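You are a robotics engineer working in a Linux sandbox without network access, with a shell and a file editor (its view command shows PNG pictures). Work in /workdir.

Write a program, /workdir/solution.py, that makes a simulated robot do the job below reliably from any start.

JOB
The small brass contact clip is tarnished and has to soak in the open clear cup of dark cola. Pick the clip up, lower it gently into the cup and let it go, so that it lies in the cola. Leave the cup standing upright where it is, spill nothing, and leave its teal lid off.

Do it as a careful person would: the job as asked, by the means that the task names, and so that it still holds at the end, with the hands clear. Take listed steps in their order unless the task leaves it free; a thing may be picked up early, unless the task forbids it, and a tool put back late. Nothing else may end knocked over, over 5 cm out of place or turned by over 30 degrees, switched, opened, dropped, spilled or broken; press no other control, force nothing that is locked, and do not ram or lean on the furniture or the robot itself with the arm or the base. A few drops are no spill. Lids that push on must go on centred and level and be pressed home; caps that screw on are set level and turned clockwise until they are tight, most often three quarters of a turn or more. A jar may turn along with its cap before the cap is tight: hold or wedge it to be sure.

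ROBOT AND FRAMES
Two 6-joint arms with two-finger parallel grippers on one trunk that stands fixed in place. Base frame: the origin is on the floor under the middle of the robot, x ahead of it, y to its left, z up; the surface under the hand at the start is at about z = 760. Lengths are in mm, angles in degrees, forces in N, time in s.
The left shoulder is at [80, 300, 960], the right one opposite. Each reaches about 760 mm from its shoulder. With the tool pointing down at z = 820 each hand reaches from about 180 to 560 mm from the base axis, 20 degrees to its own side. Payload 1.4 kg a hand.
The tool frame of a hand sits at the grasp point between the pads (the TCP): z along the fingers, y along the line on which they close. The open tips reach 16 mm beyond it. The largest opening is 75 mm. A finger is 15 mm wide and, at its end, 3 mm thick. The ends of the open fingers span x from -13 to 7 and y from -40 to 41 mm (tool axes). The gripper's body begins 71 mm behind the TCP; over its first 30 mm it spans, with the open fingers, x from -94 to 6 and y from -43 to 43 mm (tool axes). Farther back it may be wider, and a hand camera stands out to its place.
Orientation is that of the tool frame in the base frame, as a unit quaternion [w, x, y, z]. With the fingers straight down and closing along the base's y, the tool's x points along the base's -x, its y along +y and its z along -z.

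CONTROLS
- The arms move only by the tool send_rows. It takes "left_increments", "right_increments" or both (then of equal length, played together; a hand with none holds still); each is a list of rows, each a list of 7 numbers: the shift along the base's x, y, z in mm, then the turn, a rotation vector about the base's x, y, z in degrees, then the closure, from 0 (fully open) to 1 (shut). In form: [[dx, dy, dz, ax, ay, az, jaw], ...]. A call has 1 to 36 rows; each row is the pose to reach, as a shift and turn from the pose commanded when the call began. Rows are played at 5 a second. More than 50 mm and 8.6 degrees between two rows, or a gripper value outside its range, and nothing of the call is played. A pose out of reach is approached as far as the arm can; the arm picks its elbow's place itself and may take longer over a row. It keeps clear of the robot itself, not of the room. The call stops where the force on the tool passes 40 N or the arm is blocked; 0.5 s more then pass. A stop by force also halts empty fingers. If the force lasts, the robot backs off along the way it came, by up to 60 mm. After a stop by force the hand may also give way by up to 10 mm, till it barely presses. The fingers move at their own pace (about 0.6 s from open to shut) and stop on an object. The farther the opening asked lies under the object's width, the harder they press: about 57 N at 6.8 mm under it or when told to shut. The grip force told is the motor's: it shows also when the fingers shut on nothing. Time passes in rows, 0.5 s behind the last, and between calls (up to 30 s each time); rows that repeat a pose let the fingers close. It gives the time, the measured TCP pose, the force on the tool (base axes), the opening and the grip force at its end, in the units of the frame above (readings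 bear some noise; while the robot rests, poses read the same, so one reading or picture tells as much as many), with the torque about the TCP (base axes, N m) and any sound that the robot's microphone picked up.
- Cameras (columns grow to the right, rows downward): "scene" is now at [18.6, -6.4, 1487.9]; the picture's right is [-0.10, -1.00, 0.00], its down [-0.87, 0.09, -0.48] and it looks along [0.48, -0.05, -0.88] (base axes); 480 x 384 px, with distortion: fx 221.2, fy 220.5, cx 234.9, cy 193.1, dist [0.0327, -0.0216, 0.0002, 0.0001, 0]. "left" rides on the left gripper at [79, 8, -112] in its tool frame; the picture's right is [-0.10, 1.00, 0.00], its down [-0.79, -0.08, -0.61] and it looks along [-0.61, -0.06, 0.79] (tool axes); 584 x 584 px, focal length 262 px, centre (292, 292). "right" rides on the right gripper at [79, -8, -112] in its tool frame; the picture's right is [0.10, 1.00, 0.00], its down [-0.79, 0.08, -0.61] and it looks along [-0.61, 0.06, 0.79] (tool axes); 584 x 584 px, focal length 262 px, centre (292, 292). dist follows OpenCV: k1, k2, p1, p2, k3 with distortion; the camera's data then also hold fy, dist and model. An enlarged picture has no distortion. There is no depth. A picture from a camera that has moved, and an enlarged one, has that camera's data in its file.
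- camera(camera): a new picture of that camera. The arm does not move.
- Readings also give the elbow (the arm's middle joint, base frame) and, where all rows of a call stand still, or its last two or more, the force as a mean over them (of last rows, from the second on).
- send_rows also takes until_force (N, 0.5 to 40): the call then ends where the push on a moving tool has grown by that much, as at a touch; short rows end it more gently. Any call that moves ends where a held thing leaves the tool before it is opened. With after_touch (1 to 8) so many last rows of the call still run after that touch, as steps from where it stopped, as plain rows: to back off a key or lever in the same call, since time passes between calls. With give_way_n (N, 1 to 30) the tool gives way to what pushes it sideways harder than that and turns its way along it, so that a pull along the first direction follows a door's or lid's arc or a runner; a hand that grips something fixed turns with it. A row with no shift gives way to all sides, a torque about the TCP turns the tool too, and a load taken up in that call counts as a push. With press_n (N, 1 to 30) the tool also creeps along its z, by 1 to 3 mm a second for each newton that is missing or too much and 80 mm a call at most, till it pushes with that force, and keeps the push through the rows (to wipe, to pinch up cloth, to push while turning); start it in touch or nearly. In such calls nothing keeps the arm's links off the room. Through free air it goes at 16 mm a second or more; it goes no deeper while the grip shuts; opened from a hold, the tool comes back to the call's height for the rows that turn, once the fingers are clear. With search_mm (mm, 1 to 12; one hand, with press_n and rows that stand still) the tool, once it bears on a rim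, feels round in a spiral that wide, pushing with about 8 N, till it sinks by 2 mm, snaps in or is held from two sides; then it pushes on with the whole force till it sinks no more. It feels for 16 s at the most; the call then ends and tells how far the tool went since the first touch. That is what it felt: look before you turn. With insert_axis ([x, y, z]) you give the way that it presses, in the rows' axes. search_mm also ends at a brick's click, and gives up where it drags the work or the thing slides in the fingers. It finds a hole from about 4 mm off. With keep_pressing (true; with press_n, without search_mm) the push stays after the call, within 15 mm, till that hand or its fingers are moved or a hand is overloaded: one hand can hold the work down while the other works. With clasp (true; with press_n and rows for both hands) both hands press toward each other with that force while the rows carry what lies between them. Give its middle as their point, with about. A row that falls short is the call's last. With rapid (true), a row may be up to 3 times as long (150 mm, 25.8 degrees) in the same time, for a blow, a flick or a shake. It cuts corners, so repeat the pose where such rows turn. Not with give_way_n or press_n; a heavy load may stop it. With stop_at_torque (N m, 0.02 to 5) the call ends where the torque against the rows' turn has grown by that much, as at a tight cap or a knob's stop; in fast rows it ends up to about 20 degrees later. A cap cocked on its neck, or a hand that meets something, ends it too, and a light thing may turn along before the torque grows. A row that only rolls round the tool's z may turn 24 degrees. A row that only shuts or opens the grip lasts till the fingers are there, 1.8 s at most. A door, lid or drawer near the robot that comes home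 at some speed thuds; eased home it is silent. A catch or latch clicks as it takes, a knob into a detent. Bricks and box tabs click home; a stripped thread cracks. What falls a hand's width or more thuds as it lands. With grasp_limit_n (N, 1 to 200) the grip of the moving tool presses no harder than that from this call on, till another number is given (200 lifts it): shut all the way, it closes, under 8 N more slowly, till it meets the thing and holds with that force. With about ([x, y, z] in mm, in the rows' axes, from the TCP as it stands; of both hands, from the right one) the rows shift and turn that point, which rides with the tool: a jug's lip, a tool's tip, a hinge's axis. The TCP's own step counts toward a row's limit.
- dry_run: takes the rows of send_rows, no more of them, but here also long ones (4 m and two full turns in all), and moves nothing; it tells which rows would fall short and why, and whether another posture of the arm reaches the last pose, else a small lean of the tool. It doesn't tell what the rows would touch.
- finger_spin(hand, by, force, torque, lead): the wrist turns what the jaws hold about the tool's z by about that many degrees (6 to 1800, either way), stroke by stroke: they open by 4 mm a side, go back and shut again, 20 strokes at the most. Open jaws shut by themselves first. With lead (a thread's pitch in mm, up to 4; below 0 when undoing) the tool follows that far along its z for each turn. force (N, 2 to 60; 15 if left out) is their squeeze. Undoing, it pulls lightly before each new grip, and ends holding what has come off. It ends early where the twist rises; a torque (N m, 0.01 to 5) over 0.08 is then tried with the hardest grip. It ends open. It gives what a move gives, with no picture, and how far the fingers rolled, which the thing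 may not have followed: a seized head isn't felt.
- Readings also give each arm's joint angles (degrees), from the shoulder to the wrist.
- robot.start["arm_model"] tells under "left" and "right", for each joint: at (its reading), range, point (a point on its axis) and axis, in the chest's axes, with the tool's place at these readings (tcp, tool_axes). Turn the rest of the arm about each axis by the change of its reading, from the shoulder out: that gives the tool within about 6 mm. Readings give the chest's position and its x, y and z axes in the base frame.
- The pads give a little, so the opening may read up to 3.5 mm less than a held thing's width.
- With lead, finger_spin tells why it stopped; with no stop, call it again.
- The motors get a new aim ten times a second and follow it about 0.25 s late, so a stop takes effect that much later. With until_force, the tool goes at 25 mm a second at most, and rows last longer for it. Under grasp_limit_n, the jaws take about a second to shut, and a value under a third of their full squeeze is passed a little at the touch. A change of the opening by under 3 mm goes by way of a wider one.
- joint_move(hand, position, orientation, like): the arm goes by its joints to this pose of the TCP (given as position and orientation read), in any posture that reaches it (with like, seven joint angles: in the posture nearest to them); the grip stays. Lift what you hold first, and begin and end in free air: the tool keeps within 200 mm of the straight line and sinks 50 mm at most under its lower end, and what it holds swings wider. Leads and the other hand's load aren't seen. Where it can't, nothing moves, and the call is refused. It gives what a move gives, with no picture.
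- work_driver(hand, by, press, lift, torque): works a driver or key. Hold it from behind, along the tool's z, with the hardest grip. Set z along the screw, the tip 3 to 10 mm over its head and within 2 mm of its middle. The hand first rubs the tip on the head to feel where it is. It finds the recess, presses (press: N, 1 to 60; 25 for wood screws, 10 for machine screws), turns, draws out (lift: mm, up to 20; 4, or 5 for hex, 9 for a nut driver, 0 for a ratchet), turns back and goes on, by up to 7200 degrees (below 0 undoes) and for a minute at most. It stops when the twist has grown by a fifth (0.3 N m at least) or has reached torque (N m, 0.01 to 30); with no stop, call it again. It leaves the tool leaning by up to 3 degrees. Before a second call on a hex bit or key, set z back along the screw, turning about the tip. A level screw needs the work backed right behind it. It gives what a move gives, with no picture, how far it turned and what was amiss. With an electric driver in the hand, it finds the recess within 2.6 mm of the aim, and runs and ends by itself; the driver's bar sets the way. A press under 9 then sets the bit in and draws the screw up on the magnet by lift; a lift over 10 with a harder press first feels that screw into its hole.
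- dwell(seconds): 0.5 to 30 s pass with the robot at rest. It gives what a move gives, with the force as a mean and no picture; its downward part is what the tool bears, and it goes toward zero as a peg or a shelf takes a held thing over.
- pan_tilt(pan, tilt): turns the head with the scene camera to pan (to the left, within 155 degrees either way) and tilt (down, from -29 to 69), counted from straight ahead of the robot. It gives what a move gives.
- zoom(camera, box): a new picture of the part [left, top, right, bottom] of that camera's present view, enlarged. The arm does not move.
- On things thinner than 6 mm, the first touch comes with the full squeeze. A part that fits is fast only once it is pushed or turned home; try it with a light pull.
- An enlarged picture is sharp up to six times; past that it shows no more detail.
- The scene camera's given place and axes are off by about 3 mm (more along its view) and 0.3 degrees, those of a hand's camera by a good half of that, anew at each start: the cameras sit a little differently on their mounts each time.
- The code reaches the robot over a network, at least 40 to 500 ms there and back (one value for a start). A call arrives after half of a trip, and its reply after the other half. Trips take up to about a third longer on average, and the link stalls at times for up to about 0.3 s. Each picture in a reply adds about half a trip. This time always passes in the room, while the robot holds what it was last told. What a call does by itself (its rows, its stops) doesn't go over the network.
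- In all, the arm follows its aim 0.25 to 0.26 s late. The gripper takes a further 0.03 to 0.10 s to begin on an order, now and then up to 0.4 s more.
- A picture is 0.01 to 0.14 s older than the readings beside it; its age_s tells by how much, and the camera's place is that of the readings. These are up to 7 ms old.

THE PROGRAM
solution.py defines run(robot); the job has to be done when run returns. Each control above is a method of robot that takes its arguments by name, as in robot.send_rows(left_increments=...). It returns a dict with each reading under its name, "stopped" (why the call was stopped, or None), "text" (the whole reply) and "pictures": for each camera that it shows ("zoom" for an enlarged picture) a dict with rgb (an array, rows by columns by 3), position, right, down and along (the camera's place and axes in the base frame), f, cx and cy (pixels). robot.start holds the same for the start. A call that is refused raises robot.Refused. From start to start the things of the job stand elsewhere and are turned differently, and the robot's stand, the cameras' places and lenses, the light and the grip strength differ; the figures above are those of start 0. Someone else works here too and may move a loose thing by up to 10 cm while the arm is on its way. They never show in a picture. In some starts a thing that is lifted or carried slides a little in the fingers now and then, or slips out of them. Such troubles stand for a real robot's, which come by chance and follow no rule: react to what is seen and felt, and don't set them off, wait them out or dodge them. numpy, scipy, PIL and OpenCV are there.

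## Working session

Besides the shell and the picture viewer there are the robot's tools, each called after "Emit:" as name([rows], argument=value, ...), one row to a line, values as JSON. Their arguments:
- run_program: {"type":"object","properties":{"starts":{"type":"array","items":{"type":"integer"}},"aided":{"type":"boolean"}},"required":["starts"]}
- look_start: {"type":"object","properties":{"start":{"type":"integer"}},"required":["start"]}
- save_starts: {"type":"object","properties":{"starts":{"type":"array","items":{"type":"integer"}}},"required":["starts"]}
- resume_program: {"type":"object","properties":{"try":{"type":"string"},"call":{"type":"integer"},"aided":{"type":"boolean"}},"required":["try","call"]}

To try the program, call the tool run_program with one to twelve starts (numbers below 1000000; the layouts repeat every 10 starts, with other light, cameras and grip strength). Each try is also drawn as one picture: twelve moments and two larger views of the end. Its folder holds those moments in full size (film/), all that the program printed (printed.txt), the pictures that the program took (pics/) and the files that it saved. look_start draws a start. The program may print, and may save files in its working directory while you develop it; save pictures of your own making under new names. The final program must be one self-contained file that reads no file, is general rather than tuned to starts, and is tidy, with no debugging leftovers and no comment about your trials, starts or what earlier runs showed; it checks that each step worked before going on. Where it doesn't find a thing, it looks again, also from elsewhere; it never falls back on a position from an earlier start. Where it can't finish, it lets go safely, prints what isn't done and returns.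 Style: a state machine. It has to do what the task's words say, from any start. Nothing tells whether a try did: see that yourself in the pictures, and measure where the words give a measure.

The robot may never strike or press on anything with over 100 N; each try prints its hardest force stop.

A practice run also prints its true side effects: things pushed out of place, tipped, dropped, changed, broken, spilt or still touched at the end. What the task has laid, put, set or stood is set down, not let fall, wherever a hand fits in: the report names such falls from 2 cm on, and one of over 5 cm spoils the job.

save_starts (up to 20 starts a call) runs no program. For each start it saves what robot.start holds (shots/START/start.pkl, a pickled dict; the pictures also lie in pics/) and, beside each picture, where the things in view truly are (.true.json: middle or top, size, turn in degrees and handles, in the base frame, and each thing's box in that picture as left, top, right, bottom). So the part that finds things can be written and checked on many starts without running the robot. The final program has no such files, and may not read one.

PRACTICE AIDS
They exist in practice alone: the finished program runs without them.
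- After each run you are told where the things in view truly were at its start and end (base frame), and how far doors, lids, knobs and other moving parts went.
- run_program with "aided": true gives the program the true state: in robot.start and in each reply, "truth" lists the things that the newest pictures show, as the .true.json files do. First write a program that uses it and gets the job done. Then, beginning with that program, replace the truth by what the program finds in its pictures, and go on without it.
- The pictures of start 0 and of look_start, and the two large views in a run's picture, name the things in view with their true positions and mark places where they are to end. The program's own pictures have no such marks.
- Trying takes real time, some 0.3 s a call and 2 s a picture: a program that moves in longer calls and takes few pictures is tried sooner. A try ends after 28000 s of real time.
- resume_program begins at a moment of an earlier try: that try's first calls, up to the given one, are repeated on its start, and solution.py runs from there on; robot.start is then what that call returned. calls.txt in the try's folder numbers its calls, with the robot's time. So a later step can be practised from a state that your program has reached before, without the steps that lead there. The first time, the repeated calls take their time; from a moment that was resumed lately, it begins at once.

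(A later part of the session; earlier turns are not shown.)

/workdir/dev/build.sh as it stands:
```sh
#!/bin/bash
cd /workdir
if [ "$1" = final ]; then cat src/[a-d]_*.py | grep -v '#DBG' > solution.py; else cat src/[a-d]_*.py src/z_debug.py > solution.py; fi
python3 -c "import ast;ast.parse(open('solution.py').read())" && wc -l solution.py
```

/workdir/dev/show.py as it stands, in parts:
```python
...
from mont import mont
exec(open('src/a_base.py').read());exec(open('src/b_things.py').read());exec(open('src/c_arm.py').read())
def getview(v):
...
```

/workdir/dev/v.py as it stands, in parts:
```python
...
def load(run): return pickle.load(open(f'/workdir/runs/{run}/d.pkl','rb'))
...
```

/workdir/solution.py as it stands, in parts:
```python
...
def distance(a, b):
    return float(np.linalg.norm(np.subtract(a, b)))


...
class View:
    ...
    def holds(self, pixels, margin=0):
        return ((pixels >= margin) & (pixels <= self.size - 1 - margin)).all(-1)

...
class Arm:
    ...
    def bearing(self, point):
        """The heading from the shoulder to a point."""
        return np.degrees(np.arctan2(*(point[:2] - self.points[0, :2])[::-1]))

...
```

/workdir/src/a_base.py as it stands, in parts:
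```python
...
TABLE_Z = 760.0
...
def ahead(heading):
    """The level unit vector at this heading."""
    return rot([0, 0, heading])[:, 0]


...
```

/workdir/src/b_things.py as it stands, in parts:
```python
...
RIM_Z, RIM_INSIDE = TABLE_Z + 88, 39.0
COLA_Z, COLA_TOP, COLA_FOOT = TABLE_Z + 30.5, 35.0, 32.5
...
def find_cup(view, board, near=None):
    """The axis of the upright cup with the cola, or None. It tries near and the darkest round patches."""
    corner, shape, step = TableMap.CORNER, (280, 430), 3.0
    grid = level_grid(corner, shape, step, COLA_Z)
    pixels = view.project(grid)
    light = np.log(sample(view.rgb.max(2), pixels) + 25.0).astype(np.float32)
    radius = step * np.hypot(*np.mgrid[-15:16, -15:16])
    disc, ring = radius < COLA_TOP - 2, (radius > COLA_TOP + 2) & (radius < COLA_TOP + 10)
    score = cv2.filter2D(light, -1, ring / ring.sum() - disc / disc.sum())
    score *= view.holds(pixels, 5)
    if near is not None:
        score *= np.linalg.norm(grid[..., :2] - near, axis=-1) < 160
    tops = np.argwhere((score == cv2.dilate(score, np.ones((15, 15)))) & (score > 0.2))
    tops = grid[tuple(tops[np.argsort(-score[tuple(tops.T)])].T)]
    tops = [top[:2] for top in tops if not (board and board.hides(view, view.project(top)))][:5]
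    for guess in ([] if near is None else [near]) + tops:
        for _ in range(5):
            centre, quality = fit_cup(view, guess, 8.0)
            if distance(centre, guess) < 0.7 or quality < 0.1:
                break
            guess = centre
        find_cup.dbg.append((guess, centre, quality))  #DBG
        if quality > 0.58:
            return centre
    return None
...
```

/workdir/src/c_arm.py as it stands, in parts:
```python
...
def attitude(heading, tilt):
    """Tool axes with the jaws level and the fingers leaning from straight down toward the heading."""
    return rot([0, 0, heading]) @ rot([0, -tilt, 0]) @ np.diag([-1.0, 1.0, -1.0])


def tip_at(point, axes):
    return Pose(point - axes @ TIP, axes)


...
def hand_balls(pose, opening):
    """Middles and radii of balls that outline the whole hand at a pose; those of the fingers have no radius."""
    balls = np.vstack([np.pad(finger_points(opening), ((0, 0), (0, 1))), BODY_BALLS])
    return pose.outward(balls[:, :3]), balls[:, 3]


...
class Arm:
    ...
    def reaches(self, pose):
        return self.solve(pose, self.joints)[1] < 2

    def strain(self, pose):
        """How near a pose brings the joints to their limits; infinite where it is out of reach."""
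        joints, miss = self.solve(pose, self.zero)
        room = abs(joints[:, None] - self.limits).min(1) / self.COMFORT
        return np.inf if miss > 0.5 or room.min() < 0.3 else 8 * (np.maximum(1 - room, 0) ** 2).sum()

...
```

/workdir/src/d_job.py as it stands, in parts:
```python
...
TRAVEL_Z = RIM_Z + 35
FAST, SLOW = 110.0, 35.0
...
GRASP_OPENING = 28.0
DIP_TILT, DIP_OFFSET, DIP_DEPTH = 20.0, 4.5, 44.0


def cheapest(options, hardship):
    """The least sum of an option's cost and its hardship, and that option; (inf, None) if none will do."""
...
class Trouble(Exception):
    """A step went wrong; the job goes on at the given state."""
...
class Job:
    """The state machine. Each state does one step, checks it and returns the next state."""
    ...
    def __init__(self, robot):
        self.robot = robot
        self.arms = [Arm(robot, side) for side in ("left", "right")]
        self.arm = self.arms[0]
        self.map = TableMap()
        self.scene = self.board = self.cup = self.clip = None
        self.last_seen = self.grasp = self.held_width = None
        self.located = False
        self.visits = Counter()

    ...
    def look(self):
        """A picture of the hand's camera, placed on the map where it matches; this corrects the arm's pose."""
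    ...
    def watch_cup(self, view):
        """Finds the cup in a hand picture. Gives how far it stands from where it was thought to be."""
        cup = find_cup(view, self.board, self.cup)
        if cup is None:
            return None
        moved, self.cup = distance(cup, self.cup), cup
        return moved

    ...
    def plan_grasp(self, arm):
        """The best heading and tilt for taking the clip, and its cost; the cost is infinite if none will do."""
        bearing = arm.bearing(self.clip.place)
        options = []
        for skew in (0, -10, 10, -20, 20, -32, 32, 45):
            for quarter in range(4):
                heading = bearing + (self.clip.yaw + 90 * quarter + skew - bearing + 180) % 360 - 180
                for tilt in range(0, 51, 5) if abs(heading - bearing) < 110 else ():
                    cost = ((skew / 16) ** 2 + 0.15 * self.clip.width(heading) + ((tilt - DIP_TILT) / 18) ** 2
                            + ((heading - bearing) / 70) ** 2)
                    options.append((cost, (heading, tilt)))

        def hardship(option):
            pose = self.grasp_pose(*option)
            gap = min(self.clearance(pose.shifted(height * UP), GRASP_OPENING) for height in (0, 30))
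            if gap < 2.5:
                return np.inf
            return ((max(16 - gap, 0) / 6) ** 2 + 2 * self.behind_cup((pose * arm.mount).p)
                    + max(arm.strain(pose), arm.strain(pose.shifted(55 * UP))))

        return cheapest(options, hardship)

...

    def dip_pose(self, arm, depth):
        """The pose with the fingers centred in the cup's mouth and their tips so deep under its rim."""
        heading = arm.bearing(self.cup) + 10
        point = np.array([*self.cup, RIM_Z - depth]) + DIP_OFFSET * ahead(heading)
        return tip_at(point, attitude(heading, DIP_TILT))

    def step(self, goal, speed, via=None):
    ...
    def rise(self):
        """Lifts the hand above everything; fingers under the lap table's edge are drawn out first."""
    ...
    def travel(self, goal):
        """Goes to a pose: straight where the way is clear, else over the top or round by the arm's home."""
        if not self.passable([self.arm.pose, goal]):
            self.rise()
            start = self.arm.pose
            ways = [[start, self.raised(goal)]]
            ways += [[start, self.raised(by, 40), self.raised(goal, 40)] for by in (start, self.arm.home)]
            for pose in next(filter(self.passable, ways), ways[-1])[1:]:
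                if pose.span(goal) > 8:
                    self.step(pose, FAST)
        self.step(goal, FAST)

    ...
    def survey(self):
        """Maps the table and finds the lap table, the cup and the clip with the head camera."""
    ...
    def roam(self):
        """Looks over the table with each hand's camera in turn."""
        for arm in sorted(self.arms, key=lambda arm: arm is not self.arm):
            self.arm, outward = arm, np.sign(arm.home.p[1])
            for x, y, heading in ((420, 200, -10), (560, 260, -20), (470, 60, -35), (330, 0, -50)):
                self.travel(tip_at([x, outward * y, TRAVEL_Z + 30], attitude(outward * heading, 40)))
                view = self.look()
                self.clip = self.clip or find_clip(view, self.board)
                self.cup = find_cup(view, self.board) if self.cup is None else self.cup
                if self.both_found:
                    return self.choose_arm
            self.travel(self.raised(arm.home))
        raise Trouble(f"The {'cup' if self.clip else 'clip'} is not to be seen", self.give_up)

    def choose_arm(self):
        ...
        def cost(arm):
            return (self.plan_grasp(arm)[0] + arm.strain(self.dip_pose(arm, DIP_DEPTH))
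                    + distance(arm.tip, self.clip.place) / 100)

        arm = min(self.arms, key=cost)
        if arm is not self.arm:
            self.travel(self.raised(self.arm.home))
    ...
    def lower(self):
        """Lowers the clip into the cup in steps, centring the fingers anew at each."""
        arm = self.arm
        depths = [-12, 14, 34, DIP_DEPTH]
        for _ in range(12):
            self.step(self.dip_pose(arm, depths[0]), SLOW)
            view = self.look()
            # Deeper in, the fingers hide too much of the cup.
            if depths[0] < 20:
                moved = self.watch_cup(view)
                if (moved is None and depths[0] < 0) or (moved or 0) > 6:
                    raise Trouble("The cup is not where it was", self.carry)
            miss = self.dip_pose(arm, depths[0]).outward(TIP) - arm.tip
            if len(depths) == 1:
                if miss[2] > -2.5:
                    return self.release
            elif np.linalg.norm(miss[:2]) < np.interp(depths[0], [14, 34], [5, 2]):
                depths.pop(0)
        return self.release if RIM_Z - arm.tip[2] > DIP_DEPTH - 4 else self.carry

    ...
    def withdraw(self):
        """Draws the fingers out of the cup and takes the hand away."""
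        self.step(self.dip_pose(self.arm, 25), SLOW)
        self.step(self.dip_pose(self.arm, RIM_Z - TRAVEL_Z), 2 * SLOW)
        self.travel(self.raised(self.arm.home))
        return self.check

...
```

```bash
cd /workdir; cat src/a_base.py src/c_arm.py
```

```text
"""Picks up the brass contact clip and lowers it into the cup of cola.

The arm's readings are too coarse for this job, so the hand is guided by its camera: the head
camera maps the table's pattern, and each hand picture is matched to that map to learn where the
fingers truly are. Lengths are in mm, angles in degrees, places in the base frame.
"""
from collections import Counter
from itertools import product

import cv2
import numpy as np
from scipy.optimize import least_squares
from scipy.spatial.transform import Rotation

TABLE_Z = 760.0
UP = np.array([0.0, 0.0, 1.0])


# ------------------------------------------------------------------------------------ geometry

def rot(vector):
    """Rotation matrix of a rotation vector."""
    return cv2.Rodrigues(np.radians(np.asarray(vector, float)))[0]


def rotvec(matrix):
    """Rotation vector of a rotation matrix."""
    return Rotation.from_matrix(matrix).as_rotvec(degrees=True)


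def distance(a, b):
    return float(np.linalg.norm(np.subtract(a, b)))


def ahead(heading):
    """The level unit vector at this heading."""
    return rot([0, 0, heading])[:, 0]


def level(vector):
    """The level unit vector that points the same way."""
    return vector * (1, 1, 0) / max(np.hypot(*vector[:2]), 1e-6)


def circle(centre, radius, z, count=72):
    angle = np.linspace(0, 2 * np.pi, count, endpoint=False)
    return np.column_stack([centre[0] + radius * np.cos(angle), centre[1] + radius * np.sin(angle),
                            np.full(count, z)])


def hull_of(points):
    return cv2.convexHull(np.asarray(points, np.float32))[:, 0]


def enclosed(polygon, points):
    """Depth of each point within a convex polygon; below zero outside."""
    sides = np.roll(polygon, -1, axis=0) - polygon
    lengths = np.linalg.norm(sides, axis=1)
    corners, normals = polygon[lengths > 0.2], sides[lengths > 0.2, ::-1] * (1, -1) / lengths[lengths > 0.2, None]
    normals *= np.sign(((polygon.mean(0) - corners) * normals).sum(1, keepdims=True))
    return (np.asarray(points) @ normals.T - (corners * normals).sum(1)).min(-1)


def level_grid(corner, shape, step, z=TABLE_Z):
    """Points of a level plane; rows run along the base's x, columns along its y."""
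    x, y = np.meshgrid(corner[0] + step * np.arange(shape[0]), corner[1] + step * np.arange(shape[1]),
                       indexing="ij")
    return np.dstack([x, y, np.full(shape, z)])


class Pose:
    """A frame: p is its origin, the columns of R are its axes."""

    def __init__(self, p, R):
        self.p, self.R = np.array(p, float), np.array(R, float)

    def __mul__(self, other):
        return Pose(self.p + self.R @ other.p, self.R @ other.R)

    def inverse(self):
        return Pose(-self.R.T @ self.p, self.R.T)

    def outward(self, points):
        return np.asarray(points, float) @ self.R.T + self.p

    def inward(self, points):
        return (np.asarray(points, float) - self.p) @ self.R

    def shifted(self, by):
        return Pose(self.p + by, self.R)

    def turn_to(self, other):
        return rotvec(other.R @ self.R.T)

    def towards(self, other, share):
        return Pose(self.p + share * (other.p - self.p), rot(share * self.turn_to(other)) @ self.R)

    def span(self, other):
        """The length of the move to another pose, with a degree counted as 5 mm."""
        return max(distance(self.p, other.p), 5 * np.linalg.norm(self.turn_to(other)))


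# ------------------------------------------------------------------------------------ pictures

class View:
    """A picture with its camera. Pixels are array indices (column, row)."""

    def __init__(self, picture):
        self.rgb = np.ascontiguousarray(picture["rgb"])
        axes = np.column_stack([picture[key] for key in ("right", "down", "along")])
        self.pose = self.stated = Pose(picture["position"], Rotation.from_matrix(axes).as_matrix())
        self.focal = np.array([picture["f"], picture.get("fy", picture["f"])], float)
        self.centre = np.array([picture["cx"], picture["cy"]], float) - 0.5
        self.radial = np.array(picture.get("dist", [0, 0])[:2], float)
        self.size = np.array(self.rgb.shape[1::-1])

    def _stretch(self, xy):
        square = np.minimum((xy * xy).sum(-1, keepdims=True), 2.0)
        return 1 + self.radial[0] * square + self.radial[1] * square ** 2

    def project(self, points, pose=None):
        local = (pose or self.pose).inward(points)
        xy = local[..., :2] / np.maximum(local[..., 2:], 1e-3)
        return xy * self._stretch(xy) * self.focal + self.centre

    def rays(self, pixels):
        seen = (np.asarray(pixels, float) - self.centre) / self.focal
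        xy = seen / self._stretch(seen / self._stretch(seen))
        return np.concatenate([xy, np.ones_like(xy[..., :1])], -1) @ self.pose.R.T

    def on_plane(self, pixels, z):
        rays = self.rays(pixels)
        return self.pose.p + rays * (z - self.pose.p[2]) / np.minimum(rays[..., 2:], -1e-3)

    def scale_at(self, point):
        """Pixels to the millimetre."""
        return self.focal[0] / max(self.pose.inward(point)[2], 1.0)

    def holds(self, pixels, margin=0):
        return ((pixels >= margin) & (pixels <= self.size - 1 - margin)).all(-1)

    def box(self, pixel, times):
        """The part round a pixel that, enlarged so many times, fills a picture."""
        half = self.size / (2 * times)
        middle = np.clip(pixel, half, self.size - half)
        return [float(value) for value in (*(middle - half), *(middle + half))]

    def colours(self):
        """Logarithms of red to green and of blue to green, less the camera's colour cast."""
        red, green, blue = np.log(cv2.GaussianBlur(self.rgb.astype(np.float32), (0, 0), 0.7) + 8).transpose(2, 0, 1)
        table = red - green < -0.15
        cast = np.median((red - blue)[table]) / 2 if table.any() else 0.0
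        return red - green - cast, blue - green + cast


def sample(image, pixels):
    pixels = np.clip(pixels, -10, 1e4).astype(np.float32)
    return cv2.remap(image, pixels[..., 0], pixels[..., 1], cv2.INTER_LINEAR, borderMode=cv2.BORDER_REPLICATE)


def ramp(image, low, high):
    return np.clip((image.astype(np.float32) - low) / (high - low), 0, 1).astype(np.float32)


def blobs(mask, gap):
    """The pixels of each patch of a mask; parts up to gap pixels apart count as one."""
    joined = cv2.dilate(mask.astype(np.uint8), np.ones((gap + 1, gap + 1), np.uint8))
    labels = cv2.connectedComponents(joined)[1][mask]
    pixels = np.argwhere(mask)[:, ::-1].astype(float)
    return [pixels[labels == label] for label in np.unique(labels)]


def normals_of(pixels, inside):
    """Unit normals of a line of pixels, pointing away from a pixel inside."""
    along = np.gradient(pixels, axis=0)
    normals = along[:, ::-1] * (1, -1) / (np.linalg.norm(along, axis=1, keepdims=True) + 1e-9)
    return normals * np.sign(((pixels - inside) * normals).sum())


def edge_offsets(view, image, pixels, normals, reach):
    """How far along each normal the image rises most, and by how much it rises there."""
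    steps = np.arange(-reach - 1.5, reach + 1.6, 0.5)
    profile = sample(image, pixels[:, None] + normals[:, None] * steps[:, None])
    rise = profile[:, 4:] - profile[:, :-4]
    best = rise[:, 1:-1].argmax(1) + 1
    rows, near = np.arange(len(best)), np.arange(-3, 4)
    weight = np.maximum(rise[rows[:, None], np.clip(best[:, None] + near, 0, rise.shape[1] - 1)], 1e-4) ** 2
    offset = steps[best + 2] + 0.5 * (weight * near).sum(1) / weight.sum(1)
    return offset, rise[rows, best] * view.holds(pixels, reach)


def fit_outline(view, outline, start, reaches, stiffness):
    """Moves a model's outline onto the picture's edges.

    outline(x) gives a list of (image, pixels, normals); each image rises from 0 to 1 across its edge.
    Gives the fitted x and the share of the outline that lies on an edge.
    """
    def measure(parts, reach):
        return (np.concatenate(column) for column in zip(*(edge_offsets(view, *part, reach) for part in parts)))

    def joined(parts, column):
        return np.concatenate([part[column] for part in parts])

    x = np.array(start, float)
    for reach in reaches:
        parts = outline(x)
        offset, rise = measure(parts, reach)
        slopes = np.column_stack([((joined(outline(x + 0.05 * unit), 1) - joined(parts, 1))
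                                   * joined(parts, 2)).sum(1) / 0.05 for unit in np.eye(len(x))])
        weight = np.clip(rise / 0.3, 0, 1)
        x = x + least_squares(lambda d: np.r_[weight * (slopes @ d - offset), stiffness * (x + d - start)],
                              np.zeros(len(x)), loss="cauchy", f_scale=0.2 * reach).x
    offset, rise = measure(outline(x), reaches[-1] + 1)
    return x, np.mean((abs(offset) < 0.9 * reaches[-1]) & (rise > 0.15))


# ----------------------------------------------------------------------------------- the table

def pattern(grey):
    """Local contrast of a top view, free of light and shade."""
    log = np.log(grey.astype(np.float32) + 12)
    return cv2.GaussianBlur(log, (0, 0), 0.8) - cv2.GaussianBlur(log, (0, 0), 6)


def peak(three):
    """Offset of the top of the parabola through three equally spaced values."""
    return 0.5 * (three[0] - three[2]) / min(three[0] - 2 * three[1] + three[2], -1e-6)


class TableMap:
    """The table top from above, at 1 mm a pixel, put together from enlarged scene pictures."""

    CORNER, SHAPE = np.array([100.0, -650.0]), (900, 1300)

    def __init__(self):
        self.grey = np.full(self.SHAPE, 128, np.uint8)
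        self.detail = np.zeros(self.SHAPE)
        self.pattern = pattern(self.grey)

    def add(self, view):
        pixels = view.project(level_grid(self.CORNER, self.SHAPE, 1.0))
        better = view.holds(pixels, 2) & (self.detail <= view.focal[0])
        self.grey[better] = sample(view.rgb[..., 1], pixels)[better]
        self.detail[better] = view.focal[0]
        self.pattern = pattern(self.grey)

    def _matches(self, view, pose, search):
        """Pairs of table points and pixels that show the same patch of the pattern."""
        half, reach = 13, 260
        origin = np.round(pose.p[:2] - reach - self.CORNER).astype(int)
        grid = level_grid(self.CORNER + origin, (2 * reach, 2 * reach), 1.0)
        pixels = view.project(grid, pose)
        top = pattern(sample(view.rgb[..., 1], pixels))
        steep = (pose.p[2] - TABLE_Z) / np.linalg.norm(grid - pose.p, axis=-1) > 0.3
        usable = (view.holds(pixels, 2) & steep).astype(np.uint8)
        usable = cv2.erode(usable, np.ones((2 * half + 1,) * 2), borderValue=0)
        corners = cv2.goodFeaturesToTrack(top, 400, 0.015, 8, mask=usable, blockSize=11)
        points, seen = [], []
        for col, row in [] if corners is None else corners.reshape(-1, 2).astype(int):
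            low = origin + (row, col) - half - search
            high = low + 2 * (half + search) + 1
            if (low < 0).any() or (high > self.SHAPE).any():
                continue
            patch = top[row - half:row + half + 1, col - half:col + half + 1]
            score = cv2.matchTemplate(self.pattern[low[0]:high[0], low[1]:high[1]], patch, cv2.TM_CCOEFF_NORMED)
            i, j = np.unravel_index(score.argmax(), score.shape)
            if score[i, j] > 0.55 and 0 < min(i, j) and max(i, j) < 2 * search:
                shift = np.array([i + peak(score[i - 1:i + 2, j]), j + peak(score[i, j - 1:j + 2])]) - search
                points.append(grid[row, col] + [*shift, 0])
                seen.append(pixels[row, col])
        return np.array(points), np.array(seen)

    def locate(self, view, pose, wide):
        """The pose near the given one at which a hand camera's picture agrees with the map, or None."""
        lens = np.array([[view.focal[0], 0, view.centre[0]], [0, view.focal[1], view.centre[1]], [0, 0, 1]])
        for search, tolerance, needed in ((40 if wide else 16, 4.0, 8), (8, 2.0, 16), (3, 1.2, 24)):
            points, seen = self._matches(view, pose, search)
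            if len(points) < needed:
                return None
            found, _, _, agree = cv2.solvePnPRansac(points, seen, lens, None, iterationsCount=3000, confidence=0.9999,
                                                    reprojectionError=tolerance, flags=cv2.SOLVEPNP_AP3P)
            if not found or len(agree) < needed:
                return None
            points, seen = points[agree.ravel()], seen[agree.ravel()]

            def moved(x, start=pose):
                return Pose(start.p + x[:3], rot(x[3:]) @ start.R)

            fit = least_squares(lambda x: (view.project(points, moved(x)) - seen).ravel(), np.zeros(6),
                                loss="soft_l1", f_scale=0.5)
            pose = moved(fit.x)
            self.dbg = (len(agree), np.sqrt(np.diag(np.linalg.inv(fit.jac.T @ fit.jac))) * .4)  #DBG
        return pose


# ------------------------------------------------------------------------------------ the hand

FULL_OPENING = 75.0
TIP = np.array([0.0, 0.0, 16.0])
PADS = np.array([0.0, 0.0, 12.0])
FRONT = 6.5
BODY_BALLS = np.array(
    [(x, y, z, 6) for x in np.linspace(-88, 2, 6) for y in np.linspace(-48, 48, 7) for z in (-62, -80, -98)]
    + [(-44, 0, -125, 38), (-55, 0, -160, 50), (-55, 0, -200, 50), (-44, 0, -240, 45)]
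    + [(79, 8, -116, 22), (79, -8, -116, 22), (52, 0, -130, 20), (20, 0, -135, 20)], float)


def attitude(heading, tilt):
    """Tool axes with the jaws level and the fingers leaning from straight down toward the heading."""
    return rot([0, 0, heading]) @ rot([0, -tilt, 0]) @ np.diag([-1.0, 1.0, -1.0])


def tip_at(point, axes):
    return Pose(point - axes @ TIP, axes)


def finger_points(opening):
    """Points on both fingers, in the tool frame."""
    z = np.arange(15.5, -55, -2.5)
    back = np.interp(z, [-54, -48, -42, -32, -17, 3, 16], [-94, -76, -63, -50, -36, -16, -5.5])
    thick = np.interp(z, [-50, -10, 16], [23.5, 7, 2.2])
    return np.vstack([np.column_stack([FRONT + share * (back - FRONT), side * (opening / 2 + out * thick), z])
                      for share, out in ((0, 0), (0, 1), (0.5, 0), (0.5, 1), (1, 0), (1, 0.7)) for side in (-1, 1)])


def hand_balls(pose, opening):
    """Middles and radii of balls that outline the whole hand at a pose; those of the fingers have no radius."""
    balls = np.vstack([np.pad(finger_points(opening), ((0, 0), (0, 1))), BODY_BALLS])
    return pose.outward(balls[:, :3]), balls[:, 3]


def at_height(pose, opening, z):
    """The pose shifted up or down till the lowest part of the hand is at this height."""
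    points, radii = hand_balls(pose, opening)
    return pose.shifted(UP * (z - (points[:, 2] - radii).min()))


def finger_outline(view, tool, opening, image):
    """The edges of both fingers as the hand's camera sees them."""
    parts = []
    for side in (-1, 1):
        inside = view.project(tool.outward([0, side * (opening / 2 + 3), -8]))
        for first, last in (((6.5, 2.4, 13), (6.5, 6.25, -8)), ((6.5, 7.65, -14), (6.5, 20.3, -44)),
                            ((-8.3, 0.6, 13), (-34.2, 1.7, -15)), ((6.5, 0.6, 13.6), (6.5, 1.8, 13.6))):
            line = np.linspace(first, last, 12 if distance(first, last) > 5 else 4) + (0, opening / 2, 0)
            pixels = view.project(tool.outward(line * (1, side, 1)))
            parts.append((image, pixels, normals_of(pixels, inside)))
    return parts


def calibrate_mount(view, tool, opening):
    """The camera's pose in the tool frame, corrected by where it sees the fingers."""
    bright = view.rgb.max(2)
    spots = [(0, side * (opening / 2 + 3), z) for side in (-1, 1) for z in range(-25, 0, 4)]
    dark = 1.1 * np.median(sample(bright, view.project(tool.outward(spots))[None]))
    image = ramp(bright, dark, dark + 35)
    shift, quality = fit_outline(view, lambda x: finger_outline(view, tool.shifted(-tool.R @ x), opening, image),
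                                 np.zeros(3), (8, 4, 2, 2), 0.05)
    calibrate_mount.dbg = (shift, quality)  #DBG
    return (tool.inverse() * view.pose).shifted(shift if quality > 0.5 and np.linalg.norm(shift) < 7 else 0)


class Arm:
    """One arm: its kinematics, its readings and what is known of their error."""

    PLAY = np.array([0.22, 0.8, 0.25, 0.2, 0.35, 0.3])
    COMFORT = np.array([10, 10, 20, 12, 15, 12])
    STRETCHED_ELBOW = 18.0

    def __init__(self, robot, side):
        self.robot, self.side = robot, side
        model = robot.start["arm_model"][side]
        self.moving = np.ptp(model["range"], axis=1) > 0
        self.zero, self.limits, axes, points = (np.array(model[key], float)[self.moving]
                                                for key in ("at", "range", "axis", "point"))
        self.limits[2, 0] = self.STRETCHED_ELBOW
        chest = Pose(robot.start["chest position"], np.transpose(robot.start["chest axes"]))
        self.points = chest.outward(points)
        self.axes = axes / np.linalg.norm(axes, axis=1, keepdims=True) @ chest.R.T
        self.tool = chest * Pose(model["tcp"], Rotation.from_matrix(np.transpose(model["tool_axes"])).as_matrix())
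        self.shift, self.twist = np.zeros(3), np.eye(3)
        self.play, self.jaw = np.zeros(6), 0.0
        self.take(robot.start)
        self.home = self.read
        view = View(robot.start["pictures"][side])
        self.stated_mount = self.read.inverse() * view.pose
        self.mount = calibrate_mount(view, self.read, self.width)

    def take(self, reply):
        quaternion = np.roll(reply[self.side + "_orientation"], -1)
        self.read = Pose(reply[self.side + "_position"], Rotation.from_quat(quaternion).as_matrix())
        self.joints = np.array(reply[self.side + "_joint angles"], float)[self.moving]
        self.width = reply[self.side + "_width"]

    @property
    def pose(self):
        """Where the tool truly is, as far as is known."""
        return Pose(self.read.p + self.shift, self.read.R @ self.twist)

    @property
    def tip(self):
        return self.pose.outward(TIP)

    def learn(self, pose):
        self.shift, self.twist = pose.p - self.read.p, self.read.R.T @ pose.R

    def bearing(self, point):
        """The heading from the shoulder to a point."""
        return np.degrees(np.arctan2(*(point[:2] - self.points[0, :2])[::-1]))

    def forward(self, joints):
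        """The tool's pose at these joint angles, and its Jacobian."""
        frame, axes, points = Pose(np.zeros(3), np.eye(3)), [], []
        for axis, point, angle in zip(self.axes, self.points, joints - self.zero):
            axes.append(frame.R @ axis)
            points.append(frame.outward(point))
            turn = rot(axis * angle)
            frame = frame * Pose(point - turn @ point, turn)
        tool = frame * self.tool
        return tool, np.vstack([np.cross(axes, tool.p - points).T, 200 * np.transpose(axes)])

    def solve(self, pose, joints):
        """The joint angles, near the given ones, that come closest to a true pose, and the miss."""
        goal = Pose(pose.p - self.shift, pose.R @ self.twist.T)
        for _ in range(40):
            tool, jacobian = self.forward(joints)
            error = np.r_[goal.p - tool.p, 200 * cv2.Rodrigues(goal.R @ tool.R.T)[0].ravel()]
            miss = np.linalg.norm(error)
            if miss < 0.03:
                break
            jacobian *= np.where(jacobian.T @ error > 0, joints < self.limits[:, 1], joints > self.limits[:, 0])
            step = np.linalg.solve(jacobian.T @ jacobian + (50 + 150 * miss) * np.eye(6), jacobian.T @ error)
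            joints = np.clip(joints + np.degrees(step), *self.limits.T)
        return joints, miss

    def reaches(self, pose):
        return self.solve(pose, self.joints)[1] < 2

    def strain(self, pose):
        """How near a pose brings the joints to their limits; infinite where it is out of reach."""
        joints, miss = self.solve(pose, self.zero)
        room = abs(joints[:, None] - self.limits).min(1) / self.COMFORT
        return np.inf if miss > 0.5 or room.min() < 0.3 else 8 * (np.maximum(1 - room, 0) ** 2).sum()

    def send(self, rows, **options):
        """Plays rows of shift and turn. Gives the reason for a stop, or None."""
        for first in range(0, len(rows), 36):
            origin = rows[first - 1] if first else np.zeros(6)
            part = [[*map(float, row[:3] - origin[:3]), *map(float, rotvec(rot(row[3:]) @ rot(-origin[3:]))), self.jaw]
                    for row in rows[first:first + 36]]
            try:
                reply = self.robot.send_rows(**{self.side + "_increments": part}, **options)
            except self.robot.Refused as refusal:
                return str(refusal)
            self.take(reply)
            if reply["stopped"]:
                self.play = np.zeros(6)
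                return reply["stopped"]
        return None

    def move(self, goal, speed, via=None):
        """Goes smoothly and straight to a true pose, perhaps via another, at a mean speed in mm/s.

        Friction keeps each joint behind its aim, so the aim leads by that play in the way it turns.
        """
        way = [self.pose, via, goal] if via else [self.pose, goal]
        joints = self.solve(way[0], self.joints)[0]
        aims = [self.forward(joints + self.play * self.PLAY)[0]]
        for start, end in zip(way, way[1:]):
            count = max(5, 2 + int(5 * start.span(end) / speed))
            for share in (1 - np.cos(np.linspace(0, np.pi, count + 1)[1:])) / 2:
                before, joints = joints, self.solve(start.towards(end, share), joints)[0]
                self.play = np.clip(self.play + (joints - before) / 0.08, -1, 1)
                last, aim = aims[-1], self.forward(joints + self.play * self.PLAY)[0]
                parts = 1 + int(last.span(aim) / 41)
                aims += [last.towards(aim, part / parts) for part in range(1, parts + 1)]
            aims.append(aims[-1])
        return self.send([np.r_[aim.p - aims[0].p, aims[0].turn_to(aim)] for aim in aims[1:]])

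    def open_to(self, opening, **options):
        self.jaw = float(np.clip(1 - opening / FULL_OPENING, 0, 1))
        return self.send([np.zeros(6)] * (7 if options else 3), **options)
```

```bash
cd /workdir; ls dev shots | head -120 | tr '\n' ' '; cat src/z_debug.py; cat > dev/reachmap.py <<'E'
import pickle, sys, numpy as np
sys.path.insert(0,'.')
exec(''.join(open(f'src/{n}').read() for n in ('a_base.py','b_things.py','c_arm.py','d_job.py')))
class R: pass
r=R(); r.start=pickle.load(open('shots/0/start.pkl','rb'))
J=Job(r)
for arm in J.arms:
    print(arm.side)
    for x in range(700,240,-40):
        row=''
        for y in range(320,-161,-40):
            J.cup=np.array([x,y],float)
            s=max(arm.strain(J.dip_pose(arm,d)) for d in (DIP_DEPTH,RIM_Z-TRAVEL_Z))
            ok=all(arm.reaches(J.dip_pose(arm,d)) for d in (DIP_DEPTH,RIM_Z-TRAVEL_Z))
            row+=' %5.1f%s'%(s,' ' if ok else '!')
        print(x,row)
arm=J.arms[0]
for x,y,h,t in ((300,220,-10,0),(480,280,-20,15),(400,80,-30,5),(280,20,-45,0),(520,200,-20,20)):
    for dz in (30,60,90):
        print(x,y,h,t,dz,arm.strain(tip_at([x,y,TRAVEL_Z+dz],attitude(h,t))))
E
python3 dev/reachmap.py
```

```text
dev: build.sh cupfit.py d0.pkl d1.pkl d2.pkl d3.pkl d4.pkl d5.pkl d6.pkl d7.pkl d8.pkl d9.pkl drift.py g.py ik.py kin.py lib0.py m1.png m2.png mc.py mcrake.py mont.py old_final.py rakemap.py reach.py rk.py rk2.py rk3.py setup_modes.py setup_search.py setup_slip.py setup_under.py show.py slide.py sum.py t.py t10.py t2.py t3.py t4.py t5.py t6.py t7.py t8.py t9.py v.py vis.py  shots: 0 1 10 11 12 13 14 15 16 17 18 19 2 3 4 5 6 7 8 9 

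# debug
import pickle, time, traceback
np.set_printoptions(precision=1, suppress=True, linewidth=200)
_L = []
_V = []
def _log(*a): _L.append(' '.join(('%.1f' % x) if isinstance(x, (float, np.floating)) else str(x) for x in a))
def _wrap(cls, name, after=None, before=None):
    f = getattr(cls, name)
    def g(self, *a, **k):
        if before: before(self, *a, **k)
        r = f(self, *a, **k)
        if after: after(self, r, *a, **k)
        return r
    g.__name__ = name
    setattr(cls, name, g)
for _n in 'survey search choose_arm approach close_in straddle grip carry lower release withdraw check give_up rake peek roam'.split():
    if hasattr(Job, _n): _wrap(Job, _n, before=lambda s, _n=_n: _log('==', _n, s.grasp and np.array(s.grasp)))
def _take(s, r, reply): s.t = reply['time']; s.F = np.array(reply[s.side + '_wrist_force']); s.G = reply[s.side + '_grasp_force']
_wrap(Arm, 'take', _take)
_wrap(Arm, 'move', lambda s, r, goal, speed, via=None: _log('  move t', s.t, 'tip', goal.outward(TIP), 'err', s.tip - goal.outward(TIP), np.linalg.norm(s.pose.turn_to(goal)), 'w', s.width, 'F', s.F, r or ''))
_wrap(Arm, 'open_to', lambda s, r, o, **k: _log('  jaw', float(o), '->', s.width, 'G', s.G, r or ''))
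def _look(s, v):
    _V.append(dict(rgb=v.rgb, cam=(v.pose.p, v.pose.R), tool=(s.arm.pose.p, s.arm.pose.R), f=v.focal, c=v.centre, w=s.arm.width, line=len(_L), cup=s.cup, clip=s.clip and s.clip.place))
    _log('  look', len(_V) - 1, s.located and s.map.dbg[0], 'shift', s.arm.shift, rotvec(s.arm.twist), 'tip', s.arm.tip)
_wrap(Job, 'look', _look)
_wrap(Job, 'watch_clip', lambda s, r, **k: _log('    clip', s.clip.place[:2], s.clip.yaw, 'fit', s.clip.misfit, 'moved', r))
_wrap(Job, 'watch_cup', lambda s, r, v: _log('    cup', s.cup, 'q', 100 * find_cup.dbg[-1][2], 'moved', r))
_wrap(Job, 'brass_in_fingers', lambda s, r, v: _log('    brass', float(r)))
_wrap(Job, 'plan_rake', lambda s, r: _log('    rakeplan', r and (len(r[0]), r[1][:2], round(float(s.board.depth(r[1])))), 'depth', float(s.board.depth(s.clip.place))))
_wrap(Job, 'spot_cup', lambda s, r, t: _log('    spot cup', r, s.cup))
_wrap(Job, 'spot_clip', lambda s, r, t: _log('    spot clip', s.clip and (s.clip.place[:2], s.clip.yaw)))
_wrap(Arm, '__init__', lambda s, r, *a: _log('mount', s.side, calibrate_mount.dbg[0], 100 * calibrate_mount.dbg[1]))
def setup(job): return job.survey
def run(robot):
    job = None
    try:
        job = Job(robot); job.run(setup(job))
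    except Exception:
        _log(traceback.format_exc()); raise
    finally:
        open('log.txt', 'w').write('\n'.join(_L) + '\n')
        pickle.dump(dict(views=_V, board=job and job.board and job.board.outline, grey=job and job.map.grey), open('views.pkl', 'wb'))
left
700    inf!   inf!   inf!   inf!   inf!   inf!   inf!   inf!   inf!   inf!   inf!   inf!   inf!
660    inf!   inf!   inf!   inf!   inf!   inf!   inf!   inf!   inf!   inf!   inf!   inf!   inf!
620    inf!   inf!   inf!   inf!   inf!   inf!   inf!   inf!   inf!   inf!   inf!   inf!   inf!
580    0.0    0.0    0.0    0.0    0.7    inf!   inf!   inf!   inf!   inf!   inf!   inf!   inf!
540    0.0    0.0    0.0    0.0    0.0    0.0    0.0    inf    inf!   inf!   inf!   inf!   inf!
500    0.0    0.0    0.0    0.0    0.0    0.0    0.0    0.0    0.0    inf!   inf!   inf!   inf!
460    0.0    0.0    0.0    0.0    0.0    0.0    0.0    0.0    0.0    0.0    inf!   inf!   inf!
420    0.0    0.0    0.0    0.0    0.0    0.0    0.0    0.0    0.0    0.0    0.0    inf!   inf!
380    0.0    0.0    0.0    0.0    0.0    0.0    0.0    0.0    0.0    0.0    0.0    0.0    inf!
340    0.0    0.0    0.0    0.0    0.0    0.0    0.0    0.0    0.0    0.0    0.0    0.0    0.7 
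300    0.0    0.0    0.0    0.0    0.0    0.0    0.0    0.0    0.0    0.0    0.0    0.0    0.0 
260    0.0    0.0    0.0    0.0    0.0    0.0    0.0    0.0    0.0    0.0    0.0    0.0    0.0 
right
700    inf!   inf!   inf!   inf!   inf!   inf!   inf!   inf!   inf!   inf!   inf!   inf!   inf!
660    inf!   inf!   inf!   inf!   inf!   inf!   inf!   inf!   inf!   inf!   inf!   inf!   inf!
620    inf!   inf!   inf!   inf!   inf!   inf!   inf!   inf!   inf!   inf!   inf!   inf!   inf!
580    inf!   inf!   inf!   inf!   inf!   inf!   inf!   inf!   inf!   inf!   inf!   inf!   0.7 
540    inf!   inf!   inf!   inf!   inf!   inf!   inf!   inf!   inf!   inf    0.0    0.0    0.0 
500    inf!   inf!   inf!   inf!   inf!   inf!   inf!   inf!   0.0    0.0    0.0    0.0    0.0 
460    inf!   inf!   inf!   inf!   inf!   inf!   inf!   0.0    0.0    0.0    0.0    0.0    0.0 
420    inf!   inf!   inf!   inf!   inf!   inf!   0.0    0.0    0.0    0.0    0.0    0.0    0.0 
380    inf!   inf!   inf!   inf!   inf!   0.0    0.0    0.0    0.0    0.0    0.0    0.0    0.0 
340    inf!   inf!   inf!   inf!   0.8    0.0    0.0    0.0    0.0    0.0    0.0    0.0    0.0 
300    inf!   inf!   inf!   inf!   0.0    0.0    0.0    0.0    0.0    0.0    0.0    0.0    0.0 
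260    inf!   inf!   inf!   0.8    0.0    0.0    0.0    0.0    0.0    0.0    0.0    0.0    0.0 
300 220 -10 0 30 0.0
300 220 -10 0 60 0.0
300 220 -10 0 90 0.15986386153693274
480 280 -20 15 30 0.0
480 280 -20 15 60 0.0
480 280 -20 15 90 0.0
400 80 -30 5 30 0.0
400 80 -30 5 60 0.1897799599082967
400 80 -30 5 90 inf
280 20 -45 0 30 0.0
280 20 -45 0 60 0.2413309072824115
280 20 -45 0 90 inf
520 200 -20 20 30 0.0
520 200 -20 20 60 0.0
520 200 -20 20 90 0.0
```

```bash
cd /workdir; cat > dev/diptilt.py <<'E'
import pickle, sys, numpy as np
exec(''.join(open(f'src/{n}').read() for n in ('a_base.py','b_things.py','c_arm.py','d_job.py')))
class R: pass
r=R(); r.start=pickle.load(open('shots/0/start.pkl','rb'))
J=Job(r); arm=J.arms[0]
def gap(tilt,off,depth,opening):
    pose=tip_at(np.array([off,0,RIM_Z-depth]),attitude(0,tilt))
    p,rad=hand_balls(pose,opening)
    ins=(p[:,2]<RIM_Z)&(rad==0)
    wall=np.interp(p[:,2],(TABLE_Z,RIM_Z),(COLA_FOOT,RIM_INSIDE))
    rr=np.hypot(p[:,0],p[:,1])
    g=np.where(ins,wall-rr,np.hypot(rr-RIM_INSIDE,p[:,2]-RIM_Z)-rad)
    return g.min()
for tilt in (10,15,20,25,30,35,40):
    out=[]
    for depth in (44,40,36):
      for op in (14,19):
        best=max((gap(tilt,o,depth,op),o) for o in np.arange(-10,30,0.5))
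        out.append('d%d w%d: %.1f @%.1f'%(depth,op,*best))
    # reach
    far=[]
    for b in (-10,-40):
      for d in range(450,720,5):
        c=arm.points[0,:2]+d*ahead(b)[:2]
        off=max((gap(tilt,o,44,19),o) for o in np.arange(-10,30,2.))[1]
        s=max(arm.strain(tip_at(np.array([*c,RIM_Z-dd])+off*ahead(b+10),attitude(b+10,tilt))) for dd in (44,-35))
        if s>2: break
      far.append(d-5)
    print(tilt,' | '.join(out),far)
E
python3 dev/diptilt.py
```

```text
10 d44 w14: 7.3 @-7.5 | d44 w19: 5.8 @-7.0 | d40 w14: 9.2 @-6.5 | d40 w19: 7.8 @-6.5 | d36 w14: 11.1 @-6.0 | d36 w19: 9.7 @-6.0 [500, 500]
15 d44 w14: 7.8 @-1.5 | d44 w19: 6.3 @-1.0 | d40 w14: 9.6 @-1.5 | d40 w19: 8.2 @-1.0 | d36 w14: 11.4 @-1.0 | d36 w19: 9.9 @-0.5 [520, 520]
20 d44 w14: 7.6 @4.0 | d44 w19: 6.2 @4.5 | d40 w14: 9.6 @4.0 | d40 w19: 8.1 @4.5 | d36 w14: 11.5 @4.0 | d36 w19: 9.9 @4.5 [540, 540]
25 d44 w14: 7.2 @10.0 | d44 w19: 5.7 @10.0 | d40 w14: 9.1 @9.5 | d40 w19: 7.6 @9.5 | d36 w14: 11.1 @9.0 | d36 w19: 9.5 @9.5 [555, 555]
30 d44 w14: 6.3 @15.5 | d44 w19: 4.9 @16.0 | d40 w14: 8.3 @14.5 | d40 w19: 6.9 @15.0 | d36 w14: 10.2 @13.5 | d36 w19: 8.7 @14.0 [575, 575]
35 d44 w14: 5.1 @21.0 | d44 w19: 3.6 @21.5 | d40 w14: 7.1 @20.0 | d40 w19: 5.7 @20.5 | d36 w14: 8.9 @19.0 | d36 w19: 7.6 @19.0 [590, 590]
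40 d44 w14: 3.3 @27.0 | d44 w19: 2.1 @27.5 | d40 w14: 5.4 @25.5 | d40 w19: 4.1 @26.0 | d36 w14: 7.3 @23.5 | d36 w19: 5.9 @24.0 [610, 610]
```

```bash
cd /workdir; cp -r src /tmp/src_before; python3 - <<'E'
import re
p='src/d_job.py'; s=open(p).read()
def rep(a,b,n=1):
    global s
    assert s.count(a)==n,(a,s.count(a))
    s=s.replace(a,b)
rep("DIP_TILT, DIP_OFFSET, DIP_DEPTH = 20.0, 4.5, 44.0\n","EASY_TILT = 20\nDIP_DEPTH, OVER_CUP = 44.0, RIM_Z - TRAVEL_Z\n")
rep("((tilt - DIP_TILT) / 18) ** 2","((tilt - EASY_TILT) / 18) ** 2")
rep("self.last_seen = self.grasp = self.held_width = None","self.last_seen = self.grasp = self.dip = self.held_width = None")
rep('''    def dip_pose(self, arm, depth):
        """The pose with the fingers centred in the cup's mouth and their tips so deep under its rim."""
        heading = arm.bearing(self.cup) + 10
        point = np.array([*self.cup, RIM_Z - depth]) + DIP_OFFSET * ahead(heading)
        return tip_at(point, attitude(heading, DIP_TILT))
''','''    def dip_pose(self, heading, tilt, depth):
        """The pose with the leaning fingers centred in the cup's mouth and their tips so deep under its rim."""
        point = np.array([*self.cup, RIM_Z - depth]) + 1.12 * (tilt - 16) * ahead(heading)
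        return tip_at(point, attitude(heading, tilt))

    def plan_dip(self, arm):
        """The cost of reaching into the cup, and the heading and tilt for it; a far cup takes more tilt."""
        def hardship(option):
            return max(arm.strain(self.dip_pose(*option, depth)) for depth in (DIP_DEPTH, OVER_CUP))

        heading = arm.bearing(self.cup) + 10
        return cheapest([(more / 5, (heading, EASY_TILT + more)) for more in (0, 5, 10, 15)], hardship)
''')
rep('''"""The best heading and tilt for taking the clip, and its cost; the cost is infinite if none will do."""''',
    '''"""The cost of taking the clip, and the best heading and tilt for it."""''')
rep('''            for x, y, heading in ((420, 200, -10), (560, 260, -20), (470, 60, -35), (330, 0, -50)):
                self.travel(tip_at([x, outward * y, TRAVEL_Z + 30], attitude(outward * heading, 40)))
''','''            for x, y, heading, tilt in ((300, 220, -15, 0), (480, 280, -20, 15), (400, 80, -30, 5), (280, 20, -45, 0)):
                self.travel(tip_at([x, outward * y, TRAVEL_Z + 30], attitude(outward * heading, tilt)))
''')
rep('''            return (self.plan_grasp(arm)[0] + arm.strain(self.dip_pose(arm, DIP_DEPTH))
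                    + distance(arm.tip, self.clip.place) / 100)

        arm = min(self.arms, key=cost)
''','''            return self.plan_grasp(arm)[0] + self.plan_dip(arm)[0] + distance(arm.tip, self.clip.place) / 100

        arm = min((arm for arm in self.arms if self.plan_dip(arm)[1]), key=cost, default=None)
        if arm is None:
            raise Trouble("The cup is out of both arms' reach", self.give_up)
''')
rep('''        self.rise()
        self.travel(self.dip_pose(self.arm, RIM_Z - TRAVEL_Z))
        moved = self.watch_cup(self.look())
''','''        _, self.dip = self.plan_dip(self.arm)
        if self.dip is None:
            raise Trouble("The cup is out of the arm's reach", self.give_up)
        self.rise()
        self.travel(self.dip_pose(*self.dip, OVER_CUP))
        moved = self.watch_cup(self.look())
''')
rep("self.dip_pose(arm, depths[0])","self.dip_pose(*self.dip, depths[0])",2)
rep("self.dip_pose(self.arm, 25)","self.dip_pose(*self.dip, 25)")
rep("self.dip_pose(self.arm, RIM_Z - TRAVEL_Z), 2 * SLOW","self.dip_pose(*self.dip, OVER_CUP), 2 * SLOW")
open(p,'w').write(s)
p='src/b_things.py'; s=open(p).read()
rep("    score *= view.holds(pixels, 5)\n","    score *= view.holds(pixels, 5) & (np.linalg.norm(grid[..., :2], axis=-1) < 760)\n")
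rep('''"""The axis of the upright cup with the cola, or None. It tries near and the darkest round patches."""''',
    '''"""The axis of the upright cup with the cola, or None. It tries near and the darkest round patches in reach."""''')
open(p,'w').write(s)
p='src/z_debug.py'; s=open(p).read()
rep("s.grasp and np.array(s.grasp)))","s.grasp and np.array(s.grasp), s.dip and np.array(s.dip)))")
open(p,'w').write(s)
E
grep -n "dip_pose\|DIP_" src/d_job.py
cat > dev/setup_tilt.py <<'E'

# staging
def setup(J):
    J.survey()
    mode = min({'nocup': (398,121), 30: (495,-4), 35: (542,74), 25: (450,174)}.items(), key=lambda k: distance(k[1], J.cup))[0]; print('MODE', mode)
    if mode == 'nocup':
        real = J.spot_cup; J.cup = None
        J.spot_cup = lambda t: J.cup is not None and real(t)
        return J.search
    plan = J.plan_dip
    def forced(arm):
        c, o = plan(arm)
        return c, o and (o[0], mode)
    J.plan_dip = forced
    return J.choose_arm
E
dev/build.sh && cat dev/setup_tilt.py >> solution.py
```

```text
10:DIP_DEPTH, OVER_CUP = 44.0, RIM_Z - TRAVEL_Z
258:    def dip_pose(self, heading, tilt, depth):
266:            return max(arm.strain(self.dip_pose(*option, depth)) for depth in (DIP_DEPTH, OVER_CUP))
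484:        self.travel(self.dip_pose(*self.dip, OVER_CUP))
495:        depths = [-12, 14, 34, DIP_DEPTH]
497:            self.step(self.dip_pose(*self.dip, depths[0]), SLOW)
504:            miss = self.dip_pose(*self.dip, depths[0]).outward(TIP) - arm.tip
510:        return self.release if RIM_Z - arm.tip[2] > DIP_DEPTH - 4 else self.carry
523:        self.step(self.dip_pose(*self.dip, 25), SLOW)
524:        self.step(self.dip_pose(*self.dip, OVER_CUP), 2 * SLOW)
1273 solution.py
```

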